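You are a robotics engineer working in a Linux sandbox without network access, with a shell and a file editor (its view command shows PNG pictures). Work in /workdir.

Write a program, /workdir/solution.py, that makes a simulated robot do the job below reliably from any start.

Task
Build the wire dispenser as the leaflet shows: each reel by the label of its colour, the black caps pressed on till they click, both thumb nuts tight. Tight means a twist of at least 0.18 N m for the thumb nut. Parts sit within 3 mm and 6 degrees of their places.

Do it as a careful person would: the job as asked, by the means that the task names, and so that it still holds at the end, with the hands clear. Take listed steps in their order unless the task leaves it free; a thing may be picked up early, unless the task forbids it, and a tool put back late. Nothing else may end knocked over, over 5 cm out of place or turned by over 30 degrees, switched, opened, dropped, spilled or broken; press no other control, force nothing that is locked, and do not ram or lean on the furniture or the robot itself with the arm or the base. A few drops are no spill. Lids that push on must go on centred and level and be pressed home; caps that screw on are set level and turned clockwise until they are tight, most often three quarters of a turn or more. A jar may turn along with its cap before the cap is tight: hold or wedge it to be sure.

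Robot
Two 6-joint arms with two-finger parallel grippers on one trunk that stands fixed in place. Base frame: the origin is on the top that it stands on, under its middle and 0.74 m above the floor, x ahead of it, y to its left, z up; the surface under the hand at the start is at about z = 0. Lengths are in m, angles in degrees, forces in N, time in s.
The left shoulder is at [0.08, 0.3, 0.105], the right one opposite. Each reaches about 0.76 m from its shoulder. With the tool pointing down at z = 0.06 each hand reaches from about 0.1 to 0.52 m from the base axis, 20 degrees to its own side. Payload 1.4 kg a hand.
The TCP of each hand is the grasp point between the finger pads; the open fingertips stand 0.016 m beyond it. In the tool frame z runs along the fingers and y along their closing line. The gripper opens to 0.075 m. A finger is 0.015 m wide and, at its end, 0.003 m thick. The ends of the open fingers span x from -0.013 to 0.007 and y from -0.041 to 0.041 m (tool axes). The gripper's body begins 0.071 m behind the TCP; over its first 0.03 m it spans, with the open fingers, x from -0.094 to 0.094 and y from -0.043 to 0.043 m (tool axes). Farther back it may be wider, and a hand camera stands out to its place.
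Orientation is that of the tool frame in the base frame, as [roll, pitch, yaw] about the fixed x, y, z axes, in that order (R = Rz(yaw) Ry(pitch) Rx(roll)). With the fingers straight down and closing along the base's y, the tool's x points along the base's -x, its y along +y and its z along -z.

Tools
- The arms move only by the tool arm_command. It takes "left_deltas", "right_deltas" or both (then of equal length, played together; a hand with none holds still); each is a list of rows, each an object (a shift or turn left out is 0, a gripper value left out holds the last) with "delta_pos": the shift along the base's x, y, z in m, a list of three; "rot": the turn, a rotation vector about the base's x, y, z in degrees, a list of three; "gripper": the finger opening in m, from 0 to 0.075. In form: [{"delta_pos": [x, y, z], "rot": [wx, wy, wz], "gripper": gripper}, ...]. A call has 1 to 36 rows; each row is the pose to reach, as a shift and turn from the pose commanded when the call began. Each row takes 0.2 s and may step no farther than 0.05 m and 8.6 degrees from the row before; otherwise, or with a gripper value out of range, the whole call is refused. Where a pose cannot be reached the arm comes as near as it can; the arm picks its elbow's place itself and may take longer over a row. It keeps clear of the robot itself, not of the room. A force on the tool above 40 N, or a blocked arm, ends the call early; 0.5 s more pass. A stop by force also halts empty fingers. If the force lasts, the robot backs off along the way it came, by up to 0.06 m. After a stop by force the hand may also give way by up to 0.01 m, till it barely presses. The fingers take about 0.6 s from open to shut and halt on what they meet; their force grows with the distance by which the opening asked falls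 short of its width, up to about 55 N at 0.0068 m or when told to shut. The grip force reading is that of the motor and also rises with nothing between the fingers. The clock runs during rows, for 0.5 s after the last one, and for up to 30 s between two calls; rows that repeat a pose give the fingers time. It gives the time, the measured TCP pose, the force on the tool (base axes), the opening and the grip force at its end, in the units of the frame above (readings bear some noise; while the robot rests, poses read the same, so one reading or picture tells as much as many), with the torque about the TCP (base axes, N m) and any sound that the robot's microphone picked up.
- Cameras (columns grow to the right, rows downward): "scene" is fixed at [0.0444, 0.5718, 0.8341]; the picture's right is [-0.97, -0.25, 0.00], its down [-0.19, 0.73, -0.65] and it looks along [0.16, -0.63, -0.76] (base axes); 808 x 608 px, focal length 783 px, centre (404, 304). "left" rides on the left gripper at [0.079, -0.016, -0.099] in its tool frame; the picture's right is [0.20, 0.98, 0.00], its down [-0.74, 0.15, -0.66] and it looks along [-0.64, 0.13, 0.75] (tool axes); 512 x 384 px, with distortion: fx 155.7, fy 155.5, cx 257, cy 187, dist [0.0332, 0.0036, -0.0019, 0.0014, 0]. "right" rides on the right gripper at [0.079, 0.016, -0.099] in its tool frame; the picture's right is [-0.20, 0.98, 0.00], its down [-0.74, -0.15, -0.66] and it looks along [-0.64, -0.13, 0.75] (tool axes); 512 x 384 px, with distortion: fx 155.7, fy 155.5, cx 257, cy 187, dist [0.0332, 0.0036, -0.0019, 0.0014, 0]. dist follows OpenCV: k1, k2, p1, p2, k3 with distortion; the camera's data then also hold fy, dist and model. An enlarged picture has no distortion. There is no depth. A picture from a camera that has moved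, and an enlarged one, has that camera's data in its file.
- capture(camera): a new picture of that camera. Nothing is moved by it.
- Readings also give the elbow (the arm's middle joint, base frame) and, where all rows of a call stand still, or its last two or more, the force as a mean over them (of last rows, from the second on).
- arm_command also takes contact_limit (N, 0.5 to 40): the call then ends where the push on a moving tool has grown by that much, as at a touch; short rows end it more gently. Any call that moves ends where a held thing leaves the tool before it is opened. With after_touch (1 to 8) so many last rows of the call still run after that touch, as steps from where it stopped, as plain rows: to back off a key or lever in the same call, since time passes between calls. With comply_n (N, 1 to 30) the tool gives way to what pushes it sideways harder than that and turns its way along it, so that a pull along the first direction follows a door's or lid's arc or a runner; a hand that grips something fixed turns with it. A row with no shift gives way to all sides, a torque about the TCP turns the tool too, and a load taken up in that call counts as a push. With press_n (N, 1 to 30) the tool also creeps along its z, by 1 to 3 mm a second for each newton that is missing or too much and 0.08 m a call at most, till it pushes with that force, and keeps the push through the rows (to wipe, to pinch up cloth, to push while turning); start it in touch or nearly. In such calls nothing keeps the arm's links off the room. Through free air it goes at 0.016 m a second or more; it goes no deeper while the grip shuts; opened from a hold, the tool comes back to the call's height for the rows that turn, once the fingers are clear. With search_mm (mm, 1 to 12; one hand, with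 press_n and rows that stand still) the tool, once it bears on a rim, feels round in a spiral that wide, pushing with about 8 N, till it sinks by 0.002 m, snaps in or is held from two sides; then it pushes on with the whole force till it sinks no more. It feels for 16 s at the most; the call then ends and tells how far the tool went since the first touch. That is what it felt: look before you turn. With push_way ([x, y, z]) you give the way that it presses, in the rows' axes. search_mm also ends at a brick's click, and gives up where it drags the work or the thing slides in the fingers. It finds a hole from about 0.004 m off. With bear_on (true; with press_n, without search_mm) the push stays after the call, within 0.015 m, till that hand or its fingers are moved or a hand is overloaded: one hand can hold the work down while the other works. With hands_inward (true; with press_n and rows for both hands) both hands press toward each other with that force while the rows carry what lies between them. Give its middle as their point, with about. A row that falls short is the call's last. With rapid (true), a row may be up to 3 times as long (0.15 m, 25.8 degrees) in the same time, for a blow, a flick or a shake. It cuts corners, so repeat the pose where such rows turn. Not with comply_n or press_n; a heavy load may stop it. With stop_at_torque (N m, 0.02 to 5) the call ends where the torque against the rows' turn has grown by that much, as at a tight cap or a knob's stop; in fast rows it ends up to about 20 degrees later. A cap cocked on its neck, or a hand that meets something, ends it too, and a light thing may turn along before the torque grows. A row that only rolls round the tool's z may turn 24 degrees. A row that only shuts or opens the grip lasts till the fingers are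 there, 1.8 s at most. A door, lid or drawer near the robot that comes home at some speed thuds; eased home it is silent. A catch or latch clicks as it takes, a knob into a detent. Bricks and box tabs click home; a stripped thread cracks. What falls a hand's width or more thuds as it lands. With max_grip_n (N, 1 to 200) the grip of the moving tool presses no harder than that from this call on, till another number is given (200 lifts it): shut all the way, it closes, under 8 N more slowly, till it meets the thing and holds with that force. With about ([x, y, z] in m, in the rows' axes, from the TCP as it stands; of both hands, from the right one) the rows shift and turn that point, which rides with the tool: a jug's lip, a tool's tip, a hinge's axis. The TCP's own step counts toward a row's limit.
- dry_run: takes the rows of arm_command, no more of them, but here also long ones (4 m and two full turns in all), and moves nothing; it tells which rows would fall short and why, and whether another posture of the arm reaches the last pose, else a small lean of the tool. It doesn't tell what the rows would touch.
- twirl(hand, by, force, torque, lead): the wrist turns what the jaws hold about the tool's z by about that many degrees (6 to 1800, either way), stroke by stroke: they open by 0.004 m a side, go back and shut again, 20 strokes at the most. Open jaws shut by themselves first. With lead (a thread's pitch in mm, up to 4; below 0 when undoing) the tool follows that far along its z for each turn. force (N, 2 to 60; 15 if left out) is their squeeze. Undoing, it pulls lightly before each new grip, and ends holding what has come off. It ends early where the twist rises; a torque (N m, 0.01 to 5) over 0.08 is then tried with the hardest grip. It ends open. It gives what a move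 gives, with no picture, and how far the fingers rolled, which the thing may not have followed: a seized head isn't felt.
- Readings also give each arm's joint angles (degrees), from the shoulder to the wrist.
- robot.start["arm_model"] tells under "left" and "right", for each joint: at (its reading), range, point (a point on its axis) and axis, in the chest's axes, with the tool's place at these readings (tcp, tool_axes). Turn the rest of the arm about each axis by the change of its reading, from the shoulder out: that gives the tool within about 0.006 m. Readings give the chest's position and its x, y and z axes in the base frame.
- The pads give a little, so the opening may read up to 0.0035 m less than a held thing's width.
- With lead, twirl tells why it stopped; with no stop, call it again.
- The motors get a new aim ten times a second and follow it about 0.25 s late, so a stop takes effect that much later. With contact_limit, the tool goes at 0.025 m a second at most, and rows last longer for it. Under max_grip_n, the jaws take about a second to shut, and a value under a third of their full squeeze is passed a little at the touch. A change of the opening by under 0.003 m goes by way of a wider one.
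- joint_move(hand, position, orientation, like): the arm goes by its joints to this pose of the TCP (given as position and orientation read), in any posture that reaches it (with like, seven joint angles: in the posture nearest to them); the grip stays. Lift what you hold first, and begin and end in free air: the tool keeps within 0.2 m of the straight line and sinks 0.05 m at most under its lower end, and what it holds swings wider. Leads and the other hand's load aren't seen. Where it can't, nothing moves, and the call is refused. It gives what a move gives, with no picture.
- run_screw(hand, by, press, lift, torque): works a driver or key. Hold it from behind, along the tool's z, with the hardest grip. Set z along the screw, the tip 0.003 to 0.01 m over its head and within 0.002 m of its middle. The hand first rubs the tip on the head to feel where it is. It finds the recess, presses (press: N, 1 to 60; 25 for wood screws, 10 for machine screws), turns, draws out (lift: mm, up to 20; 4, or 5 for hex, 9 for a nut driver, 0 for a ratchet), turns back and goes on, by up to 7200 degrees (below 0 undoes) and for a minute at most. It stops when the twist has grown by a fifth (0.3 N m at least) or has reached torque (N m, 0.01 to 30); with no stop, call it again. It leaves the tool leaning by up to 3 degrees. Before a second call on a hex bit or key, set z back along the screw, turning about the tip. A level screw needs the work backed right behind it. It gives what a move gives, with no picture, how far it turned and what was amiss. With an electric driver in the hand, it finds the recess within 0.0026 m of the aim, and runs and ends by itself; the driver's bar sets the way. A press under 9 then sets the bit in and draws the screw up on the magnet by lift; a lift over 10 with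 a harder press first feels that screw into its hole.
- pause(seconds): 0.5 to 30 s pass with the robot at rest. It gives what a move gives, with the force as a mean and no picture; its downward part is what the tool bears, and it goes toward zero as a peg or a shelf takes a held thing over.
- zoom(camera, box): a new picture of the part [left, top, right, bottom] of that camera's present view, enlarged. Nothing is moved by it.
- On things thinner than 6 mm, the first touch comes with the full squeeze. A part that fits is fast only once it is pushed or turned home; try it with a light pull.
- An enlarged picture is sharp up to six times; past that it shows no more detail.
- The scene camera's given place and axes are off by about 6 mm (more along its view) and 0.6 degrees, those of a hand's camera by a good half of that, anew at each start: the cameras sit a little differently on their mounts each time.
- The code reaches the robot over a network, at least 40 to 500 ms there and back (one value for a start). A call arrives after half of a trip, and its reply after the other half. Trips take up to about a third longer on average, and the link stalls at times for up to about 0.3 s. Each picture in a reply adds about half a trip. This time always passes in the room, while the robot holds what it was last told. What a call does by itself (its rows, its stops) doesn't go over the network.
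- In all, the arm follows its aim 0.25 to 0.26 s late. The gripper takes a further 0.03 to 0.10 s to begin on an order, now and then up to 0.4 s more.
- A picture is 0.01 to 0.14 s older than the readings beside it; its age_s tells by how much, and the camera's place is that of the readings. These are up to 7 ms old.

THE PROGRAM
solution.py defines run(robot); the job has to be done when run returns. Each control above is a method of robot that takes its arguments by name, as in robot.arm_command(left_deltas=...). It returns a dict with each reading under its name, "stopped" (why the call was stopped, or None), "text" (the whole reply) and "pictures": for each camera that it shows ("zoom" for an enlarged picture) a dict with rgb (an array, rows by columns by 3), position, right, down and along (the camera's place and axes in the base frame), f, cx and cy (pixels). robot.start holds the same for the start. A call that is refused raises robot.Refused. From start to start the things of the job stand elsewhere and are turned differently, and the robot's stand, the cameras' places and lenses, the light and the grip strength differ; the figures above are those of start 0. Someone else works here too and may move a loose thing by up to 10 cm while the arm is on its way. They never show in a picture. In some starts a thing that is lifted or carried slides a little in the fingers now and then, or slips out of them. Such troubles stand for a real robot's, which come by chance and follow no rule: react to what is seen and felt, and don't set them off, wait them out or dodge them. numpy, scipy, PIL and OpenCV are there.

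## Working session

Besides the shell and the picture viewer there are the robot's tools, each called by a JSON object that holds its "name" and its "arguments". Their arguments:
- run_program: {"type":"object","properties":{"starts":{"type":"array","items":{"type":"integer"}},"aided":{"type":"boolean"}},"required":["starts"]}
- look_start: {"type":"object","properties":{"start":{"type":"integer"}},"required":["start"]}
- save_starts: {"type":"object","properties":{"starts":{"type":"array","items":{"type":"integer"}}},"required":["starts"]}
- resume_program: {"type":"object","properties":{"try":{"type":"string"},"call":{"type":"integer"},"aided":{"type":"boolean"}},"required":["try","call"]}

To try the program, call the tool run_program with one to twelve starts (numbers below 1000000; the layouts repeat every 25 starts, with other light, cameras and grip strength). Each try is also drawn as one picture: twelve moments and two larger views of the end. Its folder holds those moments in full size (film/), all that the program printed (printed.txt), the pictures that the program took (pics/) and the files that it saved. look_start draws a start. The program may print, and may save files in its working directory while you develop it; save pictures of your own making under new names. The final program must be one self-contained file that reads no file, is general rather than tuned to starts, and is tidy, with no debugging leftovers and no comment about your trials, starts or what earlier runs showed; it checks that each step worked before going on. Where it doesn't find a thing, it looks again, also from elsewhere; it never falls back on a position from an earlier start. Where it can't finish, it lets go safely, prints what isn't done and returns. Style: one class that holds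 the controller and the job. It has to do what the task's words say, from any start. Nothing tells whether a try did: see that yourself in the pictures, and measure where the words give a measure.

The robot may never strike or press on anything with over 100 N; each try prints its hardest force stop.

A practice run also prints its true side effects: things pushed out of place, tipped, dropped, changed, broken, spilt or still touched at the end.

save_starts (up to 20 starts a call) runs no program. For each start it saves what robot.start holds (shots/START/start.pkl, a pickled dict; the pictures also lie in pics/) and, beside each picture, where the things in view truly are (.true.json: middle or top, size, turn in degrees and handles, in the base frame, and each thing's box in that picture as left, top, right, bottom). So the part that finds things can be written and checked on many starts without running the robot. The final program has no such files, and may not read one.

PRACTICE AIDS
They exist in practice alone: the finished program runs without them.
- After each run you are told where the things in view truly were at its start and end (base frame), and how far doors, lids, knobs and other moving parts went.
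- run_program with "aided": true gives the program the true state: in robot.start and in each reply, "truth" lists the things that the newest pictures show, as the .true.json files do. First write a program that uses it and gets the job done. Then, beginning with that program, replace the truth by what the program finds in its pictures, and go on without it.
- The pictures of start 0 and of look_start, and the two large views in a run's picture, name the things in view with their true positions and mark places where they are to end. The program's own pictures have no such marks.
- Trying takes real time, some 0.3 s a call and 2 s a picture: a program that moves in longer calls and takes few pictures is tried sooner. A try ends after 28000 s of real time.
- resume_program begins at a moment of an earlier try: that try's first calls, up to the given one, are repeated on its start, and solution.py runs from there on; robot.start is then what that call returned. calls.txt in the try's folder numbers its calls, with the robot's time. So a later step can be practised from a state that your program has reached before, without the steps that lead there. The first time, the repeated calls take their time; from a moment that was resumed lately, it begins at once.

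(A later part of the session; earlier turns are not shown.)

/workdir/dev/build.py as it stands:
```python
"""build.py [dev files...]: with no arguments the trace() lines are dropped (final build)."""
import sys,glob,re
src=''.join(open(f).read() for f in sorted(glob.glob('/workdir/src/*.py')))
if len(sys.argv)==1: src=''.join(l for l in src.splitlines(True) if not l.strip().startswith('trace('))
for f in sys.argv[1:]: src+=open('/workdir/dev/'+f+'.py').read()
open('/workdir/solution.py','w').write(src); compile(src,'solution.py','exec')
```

```bash
cd /workdir; cat src/e_job.py
```

```text
    # ------------------------------------------------------------ the map of the table

    def note_bare_table(self, camera, view):
        eye = view.pose[:3, 3]
        steep = np.linalg.norm(MAP[..., :2] - eye[:2], axis=-1) < 1.7 * eye[2]
        bare = (likeness(BARE_TABLE, top_view(view, MAP), self.tables[camera]) > 0.6) & steep
        self.bare |= cv2.morphologyEx(bare.astype(np.uint8), cv2.MORPH_OPEN, np.ones((3, 3))) > 0

    def over_base(self, points, margin=0.0):
        return (np.abs(place(np.linalg.inv(self.base), points)[..., :2]) < np.add(BASE_HALF, margin)).all(-1)

    def relief(self):
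        """How high the dispenser, as far as it is built, stands on each cell of the map."""
        relief = self.over_base(MAP, 0.003) * self.base[2, 3]
        for points, radius, top in ((SPINDLES, 0.006, SPINDLE_TOP), (PINS, 0.004, PIN_TOP),
                                    (STUDS, COLLAR_RADIUS, COLLAR_TOP), (STUDS, 0.004, STUD_TOP)):
            for point in place(self.base, [(x, y, top) for x, y in points]):
                relief[np.linalg.norm(MAP[..., :2] - point[:2], axis=-1) < radius] = point[2]
        return np.max([relief] + [covers(part.kind, part.pose, MAP, 0.001) * top_of(part) for part in self.fitted], 0)

    def heights(self, ignored=None):
        """How high things may stand on each cell of the map, leaving out one part."""
        heights = np.where(self.bare, 0.0, 0.03)
        rise = np.zeros(MAP.shape[1])
        for row in np.flatnonzero(MAP[:, 0, 0] > self.base[0, 3] + 0.135):      # a leaflet leans there
            rise = np.where(self.bare[row], 0, rise + 1.9 * MAP_STEP)
            heights[row] = np.maximum(heights[row], np.minimum(rise, 0.25))
        heights[self.over_base(MAP, 0.003)] = 0
        for part in self.loose:
            if part.score > 0.75 and part is not ignored:
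                heights = np.maximum(heights, covers(part.kind, part.pose, MAP, 0.001) * top_of(part))
        if ignored is not None:
            heights[covers(ignored.kind, ignored.pose, MAP, 0.008) & ~self.over_base(MAP)] = 0
        return np.maximum(heights, self.relief()).astype(np.float32)

    def crowding(self, ignored=None):
        """A function that tells how badly points of the hand would run into things, or graze them."""
        heights = self.heights(ignored)
        layers = [(weight, cv2.dilate(heights, cv2.getStructuringElement(cv2.MORPH_ELLIPSE, (size, size))))
                  for weight, size in ((60, 3), (6, 7), (2, 11))]

        def cost(points):
            cells = np.clip(np.round((points - MAP[0, 0])[:, :2] / MAP_STEP), 0, np.subtract(heights.shape, 1)).astype(int)
            return sum(weight * np.linalg.norm(np.clip(layer[tuple(cells.T)] - points[:, 2], 0, 0.015)) for weight, layer in layers)

        return cost

    def spot(self, camera, view, kind, centre, half):
        """The parts of one kind that a view shows loose: flat on the table or, after a fall, anyhow."""
        floors, relief, found, table = {0.0, kind.rest, BASE_TOP}, None, [], self.tables[camera]
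        if kind.name in self.fallen and self.over_base(np.r_[centre[:2], 0], max(half)):
            floors, relief = floors | {round(top_of(part), 3) for part in self.fitted if part.kind.radius > 0.015}, self.relief()
        for floor in floors:
            for part in spot_parts(view, table, kind, centre, half, floor, 0.003 if kind.length else 0.002):
                if floor > BASE_TOP:
                    rests = abs(relief[covers(kind, part.pose, MAP, -0.003)].max(initial=0) - floor) < 0.002
                else:
                    rests = self.over_base(part.pose[:3, 3]) == (floor == BASE_TOP)
                found += [part] if rests else []
        if kind.name in self.fallen and kind.wide:
            grid = ground_grid(centre, np.add(half, kind.radius), 0.024, 0.002)
            middles = spot_patches(view, table, kind, grid, self.shows_fitted(view, kind, grid))
            fits = [locate_leaning(view, table, kind, middle) for middle in middles if self.clear_of_robot(middle)]
            found += [loose_part(fit.kind, fit.pose, 2 * fit.share - 1) for fit in fits if fit.share > 0.72 and fit.kind.pitch > 8]
        return sorted((part for part in found if self.could_be_loose(view, part)), key=lambda part: -part.score)

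    def clear_of_robot(self, point):
        return all(distance_of(arm, point) > 0.12 for arm in self.arms.values())

    def shows_fitted(self, view, kind, points):
        """At which points the view shows a part of this kind that is already in its place."""
        eye, shown = view.pose[:3, 3], np.zeros(points.shape[:-1], bool)
        for done in (done for done in self.fitted if done.kind.name == kind.name):
            share = (done.pose[2, 3] + done.kind.middle - eye[2]) / (points - eye)[..., 2:]
            shown |= covers(done.kind, done.pose, eye + (points - eye) * share, 0.003)
        return shown

    def could_be_loose(self, view, part):
        sunk = self.over_base(part.pose[:3, 3], -0.01) and part.pose[2, 3] < BASE_TOP - 0.009
        return not sunk and not self.shows_fitted(view, part.kind, place(part.pose, UP * part.kind.middle))

    def remember(self, parts):
        for part in parts:
            twins = [known for known in self.loose if same_part(part, known)]
            if all(part.score > twin.score for twin in twins):
                self.loose = [known for known in self.loose if not any(known is twin for twin in twins)] + [part]

    def forget(self, part):
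        self.loose = [known for known in self.loose if known is not part]

    def scan(self, camera, points, kinds):
        """Notes the bare table and the parts that a camera shows among these points, with a closer look at doubtful ones."""
        low, high = points[:, :2].min(0), points[:, :2].max(0)
        margin = max(extent(kind)[0] for kind in kinds) + 0.005
        view = self.look(camera, points[:, None] + box_corners(frame(), (margin, margin), 0.03))
        self.note_bare_table(camera, view)
        for kind in kinds:
            parts = self.spot(camera, view, kind, (low + high) / 2, (high - low) / 2)
            for rank, part in enumerate(parts):
                part.score -= 0.2 * sum(same_part(part, decoy) for decoy in self.decoys)
                if 0.48 < part.score < 0.9 and not (rank < 4 and self.measure_loose(camera, part, 0.7)):
                    part.score = min(part.score, 0.7)
            self.remember(parts)

    def survey(self):
        """Lists the loose parts afresh with the scene camera."""
        for hand in HANDS:
            self.park(hand)
        self.loose = []
        if self.tables["scene"] is not None:
            for tile in TILES:
                self.scan("scene", tile, KINDS)
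        trace("survey", *[f"\n   {kind.name}: " + " ".join(f"{p.score:.2f}@{p.pose[0, 3]:.3f},{p.pose[1, 3]:.3f}" for p in sorted(self.loose, key=lambda p: -p.score) if p.kind.name == kind.name and p.score > 0.55) for kind in KINDS])

    def lookouts(self):
        """Poses from which the hand cameras show the table, each the one that shows most of what is still unseen.

        Each comes with the two halves of what it shows clear of the fingers.
        """
        spots, unseen, lookouts = MAP[WORK_AREA][::17], 1.15 - self.bare[WORK_AREA][::17], []
        for (hand, arm), azimuth, (distance, swing, lean) in itertools.product(self.arms.items(), range(-80, 81, 20), LOOKOUTS):
            position = place(level_frame(arm.points[0] * [1, 1, 0], azimuth), (distance, 0, 0.14))
            pose = self.overhead(hand, frame(position, tool_rotation(azimuth + swing, lean)), 0.12)
            across, down, depth = rays = place(np.linalg.inv(pose @ arm.mount), spots).T
            shown = (np.abs(across) < depth) & (-depth < down) & (down < 0) & (np.linalg.norm(rays, axis=0) < 0.48)
            halves = [spots[half] for half in (shown & (across < 0.01), shown & (across > -0.01)) if half.sum() > 20]
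            if clearance(arm, pose, FULL_OPENING) > 0.03:
                sharpness = shown * np.interp(np.linalg.norm(rays, axis=0), (0.3, 0.48), (1, 0.4))
                lookouts.append(SimpleNamespace(hand=hand, pose=pose, halves=halves, sharpness=sharpness))
        for _ in range(26):
            lookout = lookouts.pop(np.argmax([lookout.sharpness @ unseen for lookout in lookouts]))
            unseen *= 1 - lookout.sharpness
            yield lookout

    def note_fall(self, kind):
        self.fallen.add(kind.name)
        self.survey()

    def search(self, kind):
        """Looks ever more widely for a kind of part; after each look it yields the score that will then do."""
        yield SURE
        for least in (SURE, 0.5):
            self.survey()
            yield least
            for hand in HANDS if kind.name in self.fallen else ():
                for pose in self.calibration_poses(hand)[:3]:
                    self.travel(hand, pose, FULL_OPENING)
                    self.scan(hand, box_corners(self.base, np.add(BASE_HALF, 0.01), 0), [kind])
                    yield least
            for lookout in self.lookouts():
                trace("lookout", lookout.hand, lookout.pose[:3, 3].round(2))
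                self.travel(lookout.hand, lookout.pose, FULL_OPENING)
                for half in lookout.halves:
                    self.scan(lookout.hand, half, [kind])
                yield least

    def likeliest(self, kind, least):
        parts = [part for part in self.loose if part.kind.name == kind.name and part.score > least]
        return [part for part in parts if part.score > min(max(other.score for other in parts) - 0.1, SURE)]

    # ------------------------------------------------------------ planning

    def grasps_at(self, kind, pose, points, crowding):
        """Ways to have a part between the fingers at this pose, each with a cost for these points of the hand."""
        grasps = []
        for hand, lean in itertools.product(HANDS, LEANS):
            if distance_of(self.arms[hand], pose[:3, 3]) > 0.52 + 0.004 * lean:
                continue
            azimuth = azimuth_of(self.arms[hand], pose[:3, 3])
            for swing in wrapped(yaw_of(pose) + np.array([0, 180]) - azimuth) if kind.length else np.arange(-105, 106, 15):
                tool = grasp_pose(kind, pose[:3, 3], azimuth + swing, lean)
                cost = crowding(place(tool, points)) + ((lean - 8) / 50) ** 2 + (swing / 220) ** 2
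                grasps.append(SimpleNamespace(hand=hand, lean=lean, swing=swing, heading=azimuth + swing, pose=tool, cost=cost))
        return sorted(grasps, key=lambda grasp: grasp.cost)

    def placings(self, step):
        """For each hand and lean that can do a step, the best way to hold the part on its seat."""
        best, kind, seat = {}, step.kind, self.base @ step.seat
        for grasp in self.grasps_at(kind, seat, hand_points(2 * kind.radius + 0.004), self.crowding()):
            arm, poses = self.arms[grasp.hand], [raised(grasp.pose, up) for up in (step.rise + 0.018, 0)]
            if kind is NUT:
                poses += swept(grasp.pose, seat[:3, 3], -2 * STROKE, 6)
            suits = -20 <= grasp.lean <= 36 if kind is not NUT else grasp.swing == STROKE and abs(grasp.lean) <= 20
            if suits and (grasp.hand, grasp.lean) not in best and all(
                    reaches(arm, outwards(arm, pose, 0.006)) and clearance(arm, pose, kind.opening) > 0.012 for pose in poses):
                best[grasp.hand, grasp.lean] = grasp
        if not best:
            raise RuntimeError(f"the place of the {kind.name} is out of reach")
        least = min(grasp.cost for grasp in best.values())
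        return {key: grasp for key, grasp in best.items() if grasp.cost < least + 0.6}

    def approach(self, hand, kind, pose):
        """Where the hand looks at a part from, and where it then starts down on it."""
        arm, low = self.arms[hand], raised(pose, kind.height - kind.tip_height + 0.005)
        highs = [outwards(arm, raised(low, 0.036 - min(kind.height, 0.02)), out / 100) for out in (0, 1, -1, 2, -2, 3, -3, 4, 6)]
        return next((high for high in highs if clearance(arm, raised(high, 0.006), kind.opening) > 0.012), highs[-1]), low

    def plan_grasp(self, part, placings, near_hand=None):
        """The best grasp that the robot can take.  Setting the part down again costs more, as does changing hands."""
        kind, best, least = part.kind, None, min(placing.cost for placing in placings.values())
        grasps = self.grasps_at(kind, part.pose, np.vstack([hand_points(kind.opening), LINE_OF_SIGHT]), self.crowding(part))
        for grasp in grasps:
            placing = placings.get((grasp.hand, grasp.lean))
            grasp.cost += (0.8 if placing is None else placing.cost - least) + 0.25 * (near_hand not in (None, grasp.hand))
            grasp.cost += 0.3 * sum(failed.hand == grasp.hand and abs(wrapped(failed.heading - grasp.heading, 180)) < 25
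                                    for failed in part.failures)
        for grasp in sorted(grasps, key=lambda grasp: grasp.cost):
            if best is not None and grasp.cost > best.cost:
                break
            arm = self.arms[grasp.hand]
            room = min(clearance(arm, raised(grasp.pose, up), kind.opening) for up in (0, kind.height + 0.008))
            if room > -0.008 and reaches(arm, self.approach(grasp.hand, kind, grasp.pose)[0]):
                stretched = not reaches(arm, outwards(arm, raised(grasp.pose, kind.height), 0.008))
                grasp.cost += 130 * max(0.014 - room, 0) + 0.4 * stretched
                best = grasp if best is None or grasp.cost < best.cost else best
        return best

    # ------------------------------------------------------------ picking up and setting down

    def measure_loose(self, camera, part, least=0.55):
        """Fits a loose part in an enlarged view and notes how it lies; tells whether it is really there."""
        view = self.look(camera, box_corners(part.pose, extent(part.kind) + 0.008, part.kind.height))
        fit = recognise(view, self.tables[camera], part, part.kind.name in self.fallen)
        trace("loose" if least < 0.6 else f"check {camera} {part.score:.2f} w{fit.weakest:.2f}", fit.kind.name, round(fit.share, 2), (fit.pose[:3, 3] * 1000).round(1), ((fit.pose - part.pose)[:3, 3] * 1000).round(1), f"pitch {fit.kind.pitch:.0f}" if fit.kind.pitch else "up" if fit.kind is UPRIGHT[fit.kind.name] else "inverted", round(yaw_of(fit.pose), 1))
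        if fit.share < least or not self.could_be_loose(view, fit):
            return False
        part.kind, part.pose, part.score = fit.kind, fit.pose, 1.0
        return True

    def relocate(self, hand, part):
        """Finds the part under the hand camera, where it was or nearby; tells whether that worked."""
        view, where = self.look(hand), part.pose[:3, 3]
        self.note_bare_table(hand, view)
        others = [known for known in self.loose if known.kind.name == part.kind.name and known is not part and known.score > SURE]
< truncated lines 235-332 >
...[1:]

    def carrying(self, spot, heading, height):
        """The tool pose that has the held part this high over a spot."""
        rotation = tool_rotation(heading, self.held.lean)
        return frame(spot + UP * height - rotation @ self.held.grip[:3, 3], rotation)

    def set_aside(self, hands, swings=(0, -40, 40), leans=()):
        """Carries the held part to free table; returns it as it then lies, or None if it fell."""
        spot, heading = self.free_spot(hands, swings, (self.held.lean, *leans))
        self.travel(self.held.hand, self.carrying(spot, heading, 0.02))
        if not self.lost_grip():
            self.measure_held()
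        return self.set_down(spot, heading)

    def set_down(self, spot, heading):
        """Lowers the held part on a spot and lets go; returns it as it then lies, or None if it fell."""
        held = self.held
        if not self.lost_grip():
            self.move(held.hand, self.carrying(spot, heading, 0.005), stride=0.008)
        if self.lost_grip():
            return None
        self.press(held.hand, 3, 7)
        part = loose_part(held.kind, level_frame(place(self.tool(held.hand), held.grip[:3, 3]) * [1, 1, 0], heading))
        self.remember([part])
        self.let_go(held.kind.height + 0.015)
        return part

    def roll(self, hand, part, heading):
        """Gives a part on free table a quarter turn, far side up; returns it as it then lies, or None."""
        spot, lean = part.pose[:3, 3] * [1, 1, 0], ROLL[0] + 11 * part.kind.wide        # a wide part topples the rest of the way
        self.grip(hand, part.kind.opening)
        self.take(part, SimpleNamespace(hand=hand, lean=lean, heading=heading, pose=grasp_pose(part.kind, spot, heading, lean)))
        held = self.held
        if held is None or self.lost_grip():
            return None
        self.measure_held()
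        rolled = (UPRIGHT if held.kind.pitch else LYING)[held.kind.name]
        held.grip = held.grip @ frame(UP * held.kind.middle, turn([0, np.pi / 2, 0])) @ frame(-UP * rolled.middle)
        held.kind, held.lean = rolled, ROLL[1]
        self.move(hand, self.carrying(spot, heading, 0.02), stride=0.015, exact=True)
        return self.set_down(spot, heading)

    def set_upright(self):
        """Takes the held part, which has fallen over, to free table.  There it drops flat or is rolled the right way up."""
        hand, drops_flat = self.held.hand, 0 < self.held.kind.pitch < 70
        part = self.set_aside({hand}) if drops_flat else self.set_aside({hand}, (-75, 75, -90, 90), ROLL)
        for _ in range(0 if drops_flat else 4):
            if part is not None and part.kind is not UPRIGHT[part.kind.name]:
                part = self.roll(hand, part, yaw_of(part.pose))

    def fetch(self, step):
        """Gets the step's part into a hand that can fit it, by way of the table if need be."""
        kind, placings = step.kind, self.placings(step)
        search = self.search(kind)
        least = next(search)
        for tries in range(14):
            while not self.likeliest(kind, least):
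                least = next(search, None)
                if least is None:
                    raise RuntimeError(f"no loose {kind.name} was found")
            self.pick_up(self.likeliest(kind, least), placings)
            if self.held is not None and not self.lost_grip():
                if tries > 5 and self.held.kind is LABEL_DOWN.get(kind.name):
                    print(f"The {kind.name} would not roll over and stays label down.")
                    self.held.kind = kind
                if self.held.kind is not kind:
                    self.set_upright()
                elif (self.held.hand, self.held.lean) in placings:
                    return placings[self.held.hand, self.held.lean]
                else:
                    self.set_aside({hand for hand, _ in placings})
            if self.lost_grip():
                trace("LOST", kind.name)
                self.let_go(0.01)
                self.note_fall(kind)
        raise RuntimeError(f"no {kind.name} could be picked up")

    # ------------------------------------------------------------ fitting

    def measure_held(self):
        """Updates how the held part sits in the fingers; tells whether it was seen well."""
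        held, kind = self.held, self.held.kind
        view = self.look(held.hand, box_corners(self.tool(held.hand) @ held.grip, extent(kind) + 0.005, kind.height))
        view.pose = self.arms[held.hand].mount

        def behind_fingers(points):
            return (np.abs(points[:, 1]) > 0.8 * kind.radius) & (points[:, 0] < 0.012) & (points[:, 0] > -0.09)

        fit = locate_part(view, kind, held.grip, [0.003, 0.001, 0.003, 0.015, 0.1, 0.015], behind_fingers)
        trace("held", round(fit.share, 2), 0, (fit.pose[:3, 3] * 1000).round(1), ((fit.pose - held.grip)[:3, 3] * 1000).round(1), round(angle_between(fit.pose, held.grip), 1))
        if fit.share > 0.5:
            held.grip = fit.pose
        return fit.share > 0.5

    def seen_seat(self, hand, step):
        """The step's seat as the hand camera sees it just now, for the arm's present readings."""
        near = self.base @ frame((min(step.seat[0, 3], 0) / 2 - 0.005, step.seat[1, 3] * 0.8, 0))
        views = [self.look(hand, box_corners(near, (0.035, 0.07), 0)), self.look(hand)]
        fit = self.sight_base(hand, views)
        drift = self.camera_pose(hand) @ np.linalg.inv(views[0].pose)
        return drift @ (self.base if fit is None else fit.pose) @ step.seat

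    def sight_seat(self, step):
        """How far the held part's seat lies from it, and the tool pose that would put it there."""
        held = self.held
        self.measure_held()
        seat, tool = self.seen_seat(held.hand, step), self.tool(held.hand)
        part = tool @ held.grip
        upright, error = np.cross(part[:3, 2], seat[:3, 2]), seat[:3, 3] - part[:3, 3]
        if held.kind.length:
            upright = upright + UP * np.radians(wrapped(yaw_of(seat) - yaw_of(part), 180))
        elif np.linalg.norm(upright) < np.radians(2.5):
            upright = np.zeros(3)
        seated = nudged(tool, np.r_[error, upright], part[:3, 3])
        if not reaches(self.arms[held.hand], raised(seated, step.rise + 0.005)):
            seated = frame(error) @ tool
        trace("line", (error * 1000).round(1), np.degrees(upright).round(1), self.reading[held.hand + "_ft_force"])
        return SimpleNamespace(height=-error[2], aside=np.linalg.norm(error[:2]) + held.kind.length / 2 * abs(upright[2]), pose=seated)

    def line_up(self, step):
        """Brings the held part's hole just over its post."""
        for tries_left in range(5, -1, -1):
            sight = self.sight_seat(step)
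            if self.lost_grip() or not tries_left or (sight.aside < 0.0008 and sight.height < step.rise + 0.007):
                return sight
            self.settle(self.held.hand, raised(sight.pose, step.rise + 0.004), 0.0005)

    def press(self, hand, force, rows=6, **options):
        down = self.read_pose(hand)[:3, :3] @ self.tool(hand)[:3, :3].T @ -UP
        return self.call("arm_command", **{hand + "_deltas": [{}] * rows}, press_n=force, push_way=down.tolist(), **options)

    def slide_on(self, step, height):
        """Pushes the held part down its post, feeling for the way where it catches; tells whether it went."""
        hand = self.held.hand
        self.press(hand, 5, int(np.clip(height / 0.002, 0, 30)) + 5)
        for tries_left in range(2, -1, -1):
            sight = None if self.lost_grip() else self.sight_seat(step)
            home = sight is not None and sight.height < step.slack and sight.aside < step.play
            if home or self.lost_grip() or not tries_left:
                return home
            self.press(hand, 8, search_mm=5)

    def put_on(self, step):
        """Gets the held part on its post, lifting it off again where it will not go; tells whether it went."""
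        for _ in range(3):
            sight = None if self.lost_grip() else self.line_up(step)
            if self.lost_grip():
                return False
            if self.slide_on(step, sight.height):
                return True
            self.move(self.held.hand, raised(sight.pose, step.rise + 0.008), stride=0.01)
        return False

    def press_cap(self):
        """Presses the held cap ever harder till it clicks."""
        self.grip(self.held.hand, 0, 200)
        for force in (12, 18, 24):
            if not self.clicked and not self.lost_grip():
                self.press(self.held.hand, force, 8)

    def screw_on(self, step):
        """Turns the held nut down its stud; tells whether two strokes in a row were stopped by its twist."""
        hand, stops = self.held.hand, 0
        seat = self.seen_seat(hand, step)[:3, 3]
        start = grasp_pose(NUT, seat + UP * 0.001, azimuth_of(self.arms[hand], seat) + STROKE, self.held.lean)
        for _ in range(18):
            self.grip(hand, 0, NUT_GRIP)
            if self.lost_grip():
                break
            reply = self.move(hand, *swept(self.tool(hand), seat, -2 * STROKE, 30), stop_at_torque=NUT_TORQUE)
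            stops = stops + 1 if "torque grew" in reply["text"] else 0
            trace("  stroke", round(yaw_of(self.tool(hand))), (place(self.tool(hand), FINGERTIP) - seat).round(4) * 1000, self.reading[hand + "_moment"], self.reading[hand + "_ft_force"], self.opening(hand))
            if stops == 2 or self.lost_grip():
                break
            self.grip(hand, NUT.opening)
            back = (yaw_of(start) - yaw_of(self.tool(hand)) + 20) % 360 - 20
            self.move(hand, *swept(start, seat, -back, int(abs(back) / 7) + 1)[::-1], start)
            self.settle(hand, start, 0.0015)
        return stops == 2

    def make_fast(self, step):
        """Presses a cap home or tightens a nut; tells whether the part needs no more of that."""
        holding = self.held is not None and not self.lost_grip()
        if step.kind is CAP:
            if holding:
                self.press_cap()
            return self.clicked
        return step.kind is not NUT or (holding and self.screw_on(step))

    def inspect(self, step, placing):
        """The part that is on the step's post, with its height over the seat; None if there is none."""
        kind, hand = step.kind, placing.hand
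        for second_look in (False, True):
            if second_look or np.linalg.norm(self.miss(hand, placing.pose)[:2]) > 0.02:
                self.travel(hand, raised(placing.pose, step.rise + 0.02), FULL_OPENING)
            seat = self.seen_seat(hand, step)
            view = self.look(hand, box_corners(seat, extent(kind) + 0.006, kind.height + step.rise * second_look))
            fits = [fit_part([view], kind, raised(seat, up), [0.0005, 0.0005, 0.004, 0.02, 0.02, 0.02])
                    for up in np.arange(0, step.rise + 0.002 if second_look else 0.005, 0.004)]
            fit = max(fits, key=lambda fit: fit.share)
            trace("seated", kind.name, round(fit.share, 2), ((fit.pose - seat)[:3, 3] * 1000).round(1), np.degrees(fit.step[3:]).round(1))
            if fit.share > 0.55:
                return SimpleNamespace(kind=kind, pose=fit.pose, height=(fit.pose - seat)[2, 3])
        return None

    def finish(self, step, placing):
        """Works the part home and lets go; tells whether it is then seen in its place, or lost."""
        for _ in range(4):
            fast = self.make_fast(step)
            if self.held is not None:
                self.let_go(step.kind.height + 0.012)
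            part = self.inspect(step, placing)
            if part is None or (fast and part.height < 0.0024):
                return part is not None
            self.grip(placing.hand, step.kind.opening)
            if self.close_on(part, placing):
                self.slide_on(step, part.height)
        raise RuntimeError(f"the {step.kind.name} will not go home")

    def fit(self, step):
        """Does one step of the leaflet, afresh where the part is lost or will not go on."""
        for _ in range(6):
            placing = self.fetch(step)
            self.clicked = False
            self.travel(placing.hand, raised(placing.pose, step.rise + 0.01))
            if not self.put_on(step) and not self.lost_grip():
                self.set_aside({placing.hand})
                if self.held is None:
                    continue
            if self.finish(step, placing):
                self.fitted.append(SimpleNamespace(kind=step.kind, pose=self.base @ step.seat))
                return
            trace("LOST", step.kind.name)
            self.note_fall(step.kind)
        raise RuntimeError(f"the {step.kind.name} would not go on")

    # ------------------------------------------------------------ the job

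    def steps(self):
        """The leaflet's steps.

        rise is how far the post stands over the seat; slack and play are how far over the seat and
        beside it a part may rest that is on its post but not yet fast.
        """
        def step(kind, point, height, post_top, yaw=0, slack=0.004, play=0.004):
            return SimpleNamespace(kind=kind, seat=level_frame((*point, height), yaw), rise=post_top - height, slack=slack, play=play)

        return ([step(WASHER, point, 0, SPINDLE_TOP) for point in SPINDLES]
                + [step(REELS[colour], point, WASHER.height, SPINDLE_TOP) for colour, point in zip(self.labels, SPINDLES)]
                + [step(CAP, point, SPINDLE_SHOULDER, SPINDLE_TOP, slack=0.006) for point in SPINDLES]
                + [step(ROLLER, point, 0, PIN_TOP) for point in PINS]
                + [step(GUARD, np.mean(STUDS, 0), COLLAR_TOP, STUD_TOP, yaw=90)]
                + [step(NUT, point, COLLAR_TOP + GUARD.height, STUD_TOP, slack=0.0085, play=0.002) for point in STUDS])

    def build(self):
        self.get_bearings()
        for step in self.steps():
            trace("=====", step.kind.name, step.seat[:2, 3], self.reading["time"])
            self.fit(step)

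    def put_away(self):
        """Sets down whatever is still in a hand."""
        if self.held is not None and not self.lost_grip():
            self.set_aside(HANDS)

    def withdraw(self):
        if self.held is not None:
            self.let_go(0.03)
        for hand in HANDS:
            self.park(hand)

    def work(self):
        """Builds as far as it can, leaves the hands empty and clear, and tells what is not done."""
        for stage in (self.build, self.put_away, self.withdraw):
            try:
                stage()
            except (RuntimeError, np.linalg.LinAlgError, self.robot.Refused) as trouble:
                print(f"Stopped: {trouble}.")
        undone = [step.kind.name for step in self.steps()[len(self.fitted):]]
        print("Not fitted: " + ", ".join(undone) + "." if undone else "The wire dispenser is built.")


def run(robot):
    DispenserBuilder(robot).work()
```

```bash
cd /workdir; python3 dev/build.py hook; sed -n 228,335p src/e_job.py
```

```text
        return True

    def relocate(self, hand, part):
        """Finds the part under the hand camera, where it was or nearby; tells whether that worked."""
        view, where = self.look(hand), part.pose[:3, 3]
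        self.note_bare_table(hand, view)
        others = [known for known in self.loose if known.kind.name == part.kind.name and known is not part and known.score > SURE]
        seen = self.spot(hand, view, UPRIGHT[part.kind.name], where, (0.11, 0.11))
        seen = [new for new in seen if not any(covers(part.kind, other.pose, new.pose[:3, 3], 0.003) for other in others)]
        for new in sorted(seen, key=lambda new: 2 * min(np.linalg.norm(new.pose[:2, 3] - where[:2]), 0.05) - new.score)[:2]:
            if self.measure_loose(hand, new):
                part.kind, part.pose, part.score = new.kind, new.pose, new.score
                return True
        return False

    def pick_up(self, parts, placings):
        """One try at picking up one of these parts, first of all one that lies on the base."""
        plans = [(part, self.plan_grasp(part, placings)) for part in parts]
        part, grasp = min(plans, key=lambda plan: np.inf if plan[1] is None else plan[1].cost - 9 * self.over_base(plan[0].pose[:3, 3]))
        for _ in range(3):
            if grasp is None or (part.score < SURE and grasp.cost > 1.2):       # a doubtful part is not worth a tight squeeze
                break
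            trace("pick", part.kind.name, part.pose[:3, 3].round(3), grasp.hand, round(grasp.heading), grasp.lean, round(grasp.cost, 2), "direct" if (grasp.hand, grasp.lean) in placings else "relay")
            expected = part.pose
            self.travel(grasp.hand, self.approach(grasp.hand, part.kind, grasp.pose)[0], part.kind.opening)
            if not self.relocate(grasp.hand, part):
                break
            earlier, grasp = grasp, self.plan_grasp(part, placings, grasp.hand)
            if grasp is not None and grasp.hand == earlier.hand and np.linalg.norm(part.pose[:2, 3] - expected[:2, 3]) < 0.03:
                return self.take(part, grasp)
        self.forget(part)
        self.decoys.append(part)

    def take(self, part, grasp):
        """Comes close over a part, looks once more and, if it still lies as it did, lifts it."""
        kind, hand = part.kind, grasp.hand
        high, low = self.approach(hand, kind, grasp.pose)
        self.move(hand, *([high] if angle_between(self.tool(hand), low) > 6 else []), low, stride=0.02, exact=True)
        hard_to_see = kind.wide and kind is not UPRIGHT[kind.name]
        seen = self.measure_loose(hand, part) or hard_to_see
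        turned = part.kind.length and abs(wrapped(yaw_of(part.pose) - grasp.heading, 180)) > 25
        if seen and not turned and same_posture(part.kind, kind) and self.close_on(part, grasp):
            self.forget(part)
        else:
            part.failures.append(grasp)
        self.move(hand, low, high, stride=0.015)

    def close_on(self, part, grasp):
        """Lowers the open fingers round a part and shuts them; tells whether it is now self.held."""
        kind, hand = part.kind, grasp.hand
        heading = grasp.heading + (wrapped(yaw_of(part.pose) - grasp.heading, 180) if kind.length else 0)
        pose = grasp_pose(kind, part.pose[:3, 3], heading, grasp.lean)
        if self.settle(hand, self.approach(hand, kind, pose)[1], 0.001, 2):
            for _ in range(3):
                self.move(hand, pose, stride=0.008)
                trace("    down", (self.miss(hand, pose) * 1000).round(1))
                if not 0.001 < self.miss(hand, pose)[2] < 0.005:
                    break
        if np.all(np.abs(self.miss(hand, pose)) < [0.004, 0.004, 0.003]):
            grip = np.linalg.inv(self.tool(hand)) @ level_frame(part.pose[:3, 3], heading)
            self.held = SimpleNamespace(kind=kind, hand=hand, lean=grasp.lean, grip=frame((0, -grip[1, 3], 0)) @ grip)
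            self.grip(hand, 0)
        trace("take", round(grasp.heading), grasp.lean, self.opening(hand), self.reading[hand + "_ft_force"])
        if self.lost_grip():
            self.held = None
            self.grip(hand, kind.opening)
        return self.held is not None

    def lost_grip(self):
        held = self.held
        return held is not None and not 1.56 * held.kind.radius < self.opening(held.hand) < 2 * held.kind.radius + 0.0015

    def let_go(self, lift):
        """Opens the fingers a little and draws them up off the part."""
        held, self.held = self.held, None
        self.grip(held.hand, 2 * held.kind.radius + 0.006)
        pose = raised(self.tool(held.hand), lift)
        self.move(held.hand, pose if reaches(self.arms[held.hand], pose) else self.overhead(held.hand, pose, 0), stride=0.012)

    def free_spot(self, hands, swings, leans):
        """A spot of free table and a heading for the held part, with room for these leans of the hand.

        If it can be, the spot is one that one of the given hands reaches with ease.
        """
        kind, arm = self.held.kind, self.arms[self.held.hand]
        crowding, points, best = self.crowding(), hand_points(kind.opening), (np.inf, None, None)
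        gaps = cv2.distanceTransform((self.heights() == 0).astype(np.uint8), cv2.DIST_L2, 5) * MAP_STEP
        spots, room = MAP[::6, ::6].reshape(-1, 3), gaps[::6, ::6].ravel() - extent(kind)[0]
        strain = np.min([np.abs(distance_of(self.arms[hand], spots) - 0.31) for hand in hands], 0)
        way = np.linalg.norm(spots - self.tool(self.held.hand)[:3, 3], axis=1)
        costs = 4 * np.maximum(strain - 0.05, 0) - 12 * np.minimum(room, 0.045) + 0.3 * way
        in_front = (spots[:, 0] > 0.13) & (spots[:, 0] < 0.5) & (np.abs(spots[:, 1]) < 0.55)
        usable = in_front & (room > 0.012) & (distance_of(arm, spots) > 0.2)
        for index, swing in itertools.product(sorted(np.flatnonzero(usable), key=costs.item), swings):
            if costs[index] >= best[0]:
                break
            heading = azimuth_of(arm, spots[index]) + swing
            poses = [grasp_pose(kind, spots[index], heading, lean) for lean in leans]
            cost = costs[index] + sum(crowding(place(raised(pose, 0.002), points)) for pose in poses)
            if cost < best[0] and all(clearance(arm, raised(pose, up), kind.opening) > 0.015 for pose in poses for up in (0, 0.04)):
                best = cost, spots[index], heading
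        if best[1] is None:
            raise RuntimeError(f"there is no room to set the {kind.name} down")
        trace("aside", np.round(best[0], 2), best[1].round(3), round(best[2]))
        return best[1:]

    def carrying(self, spot, heading, height):
        """The tool pose that has the held part this high over a spot."""
```

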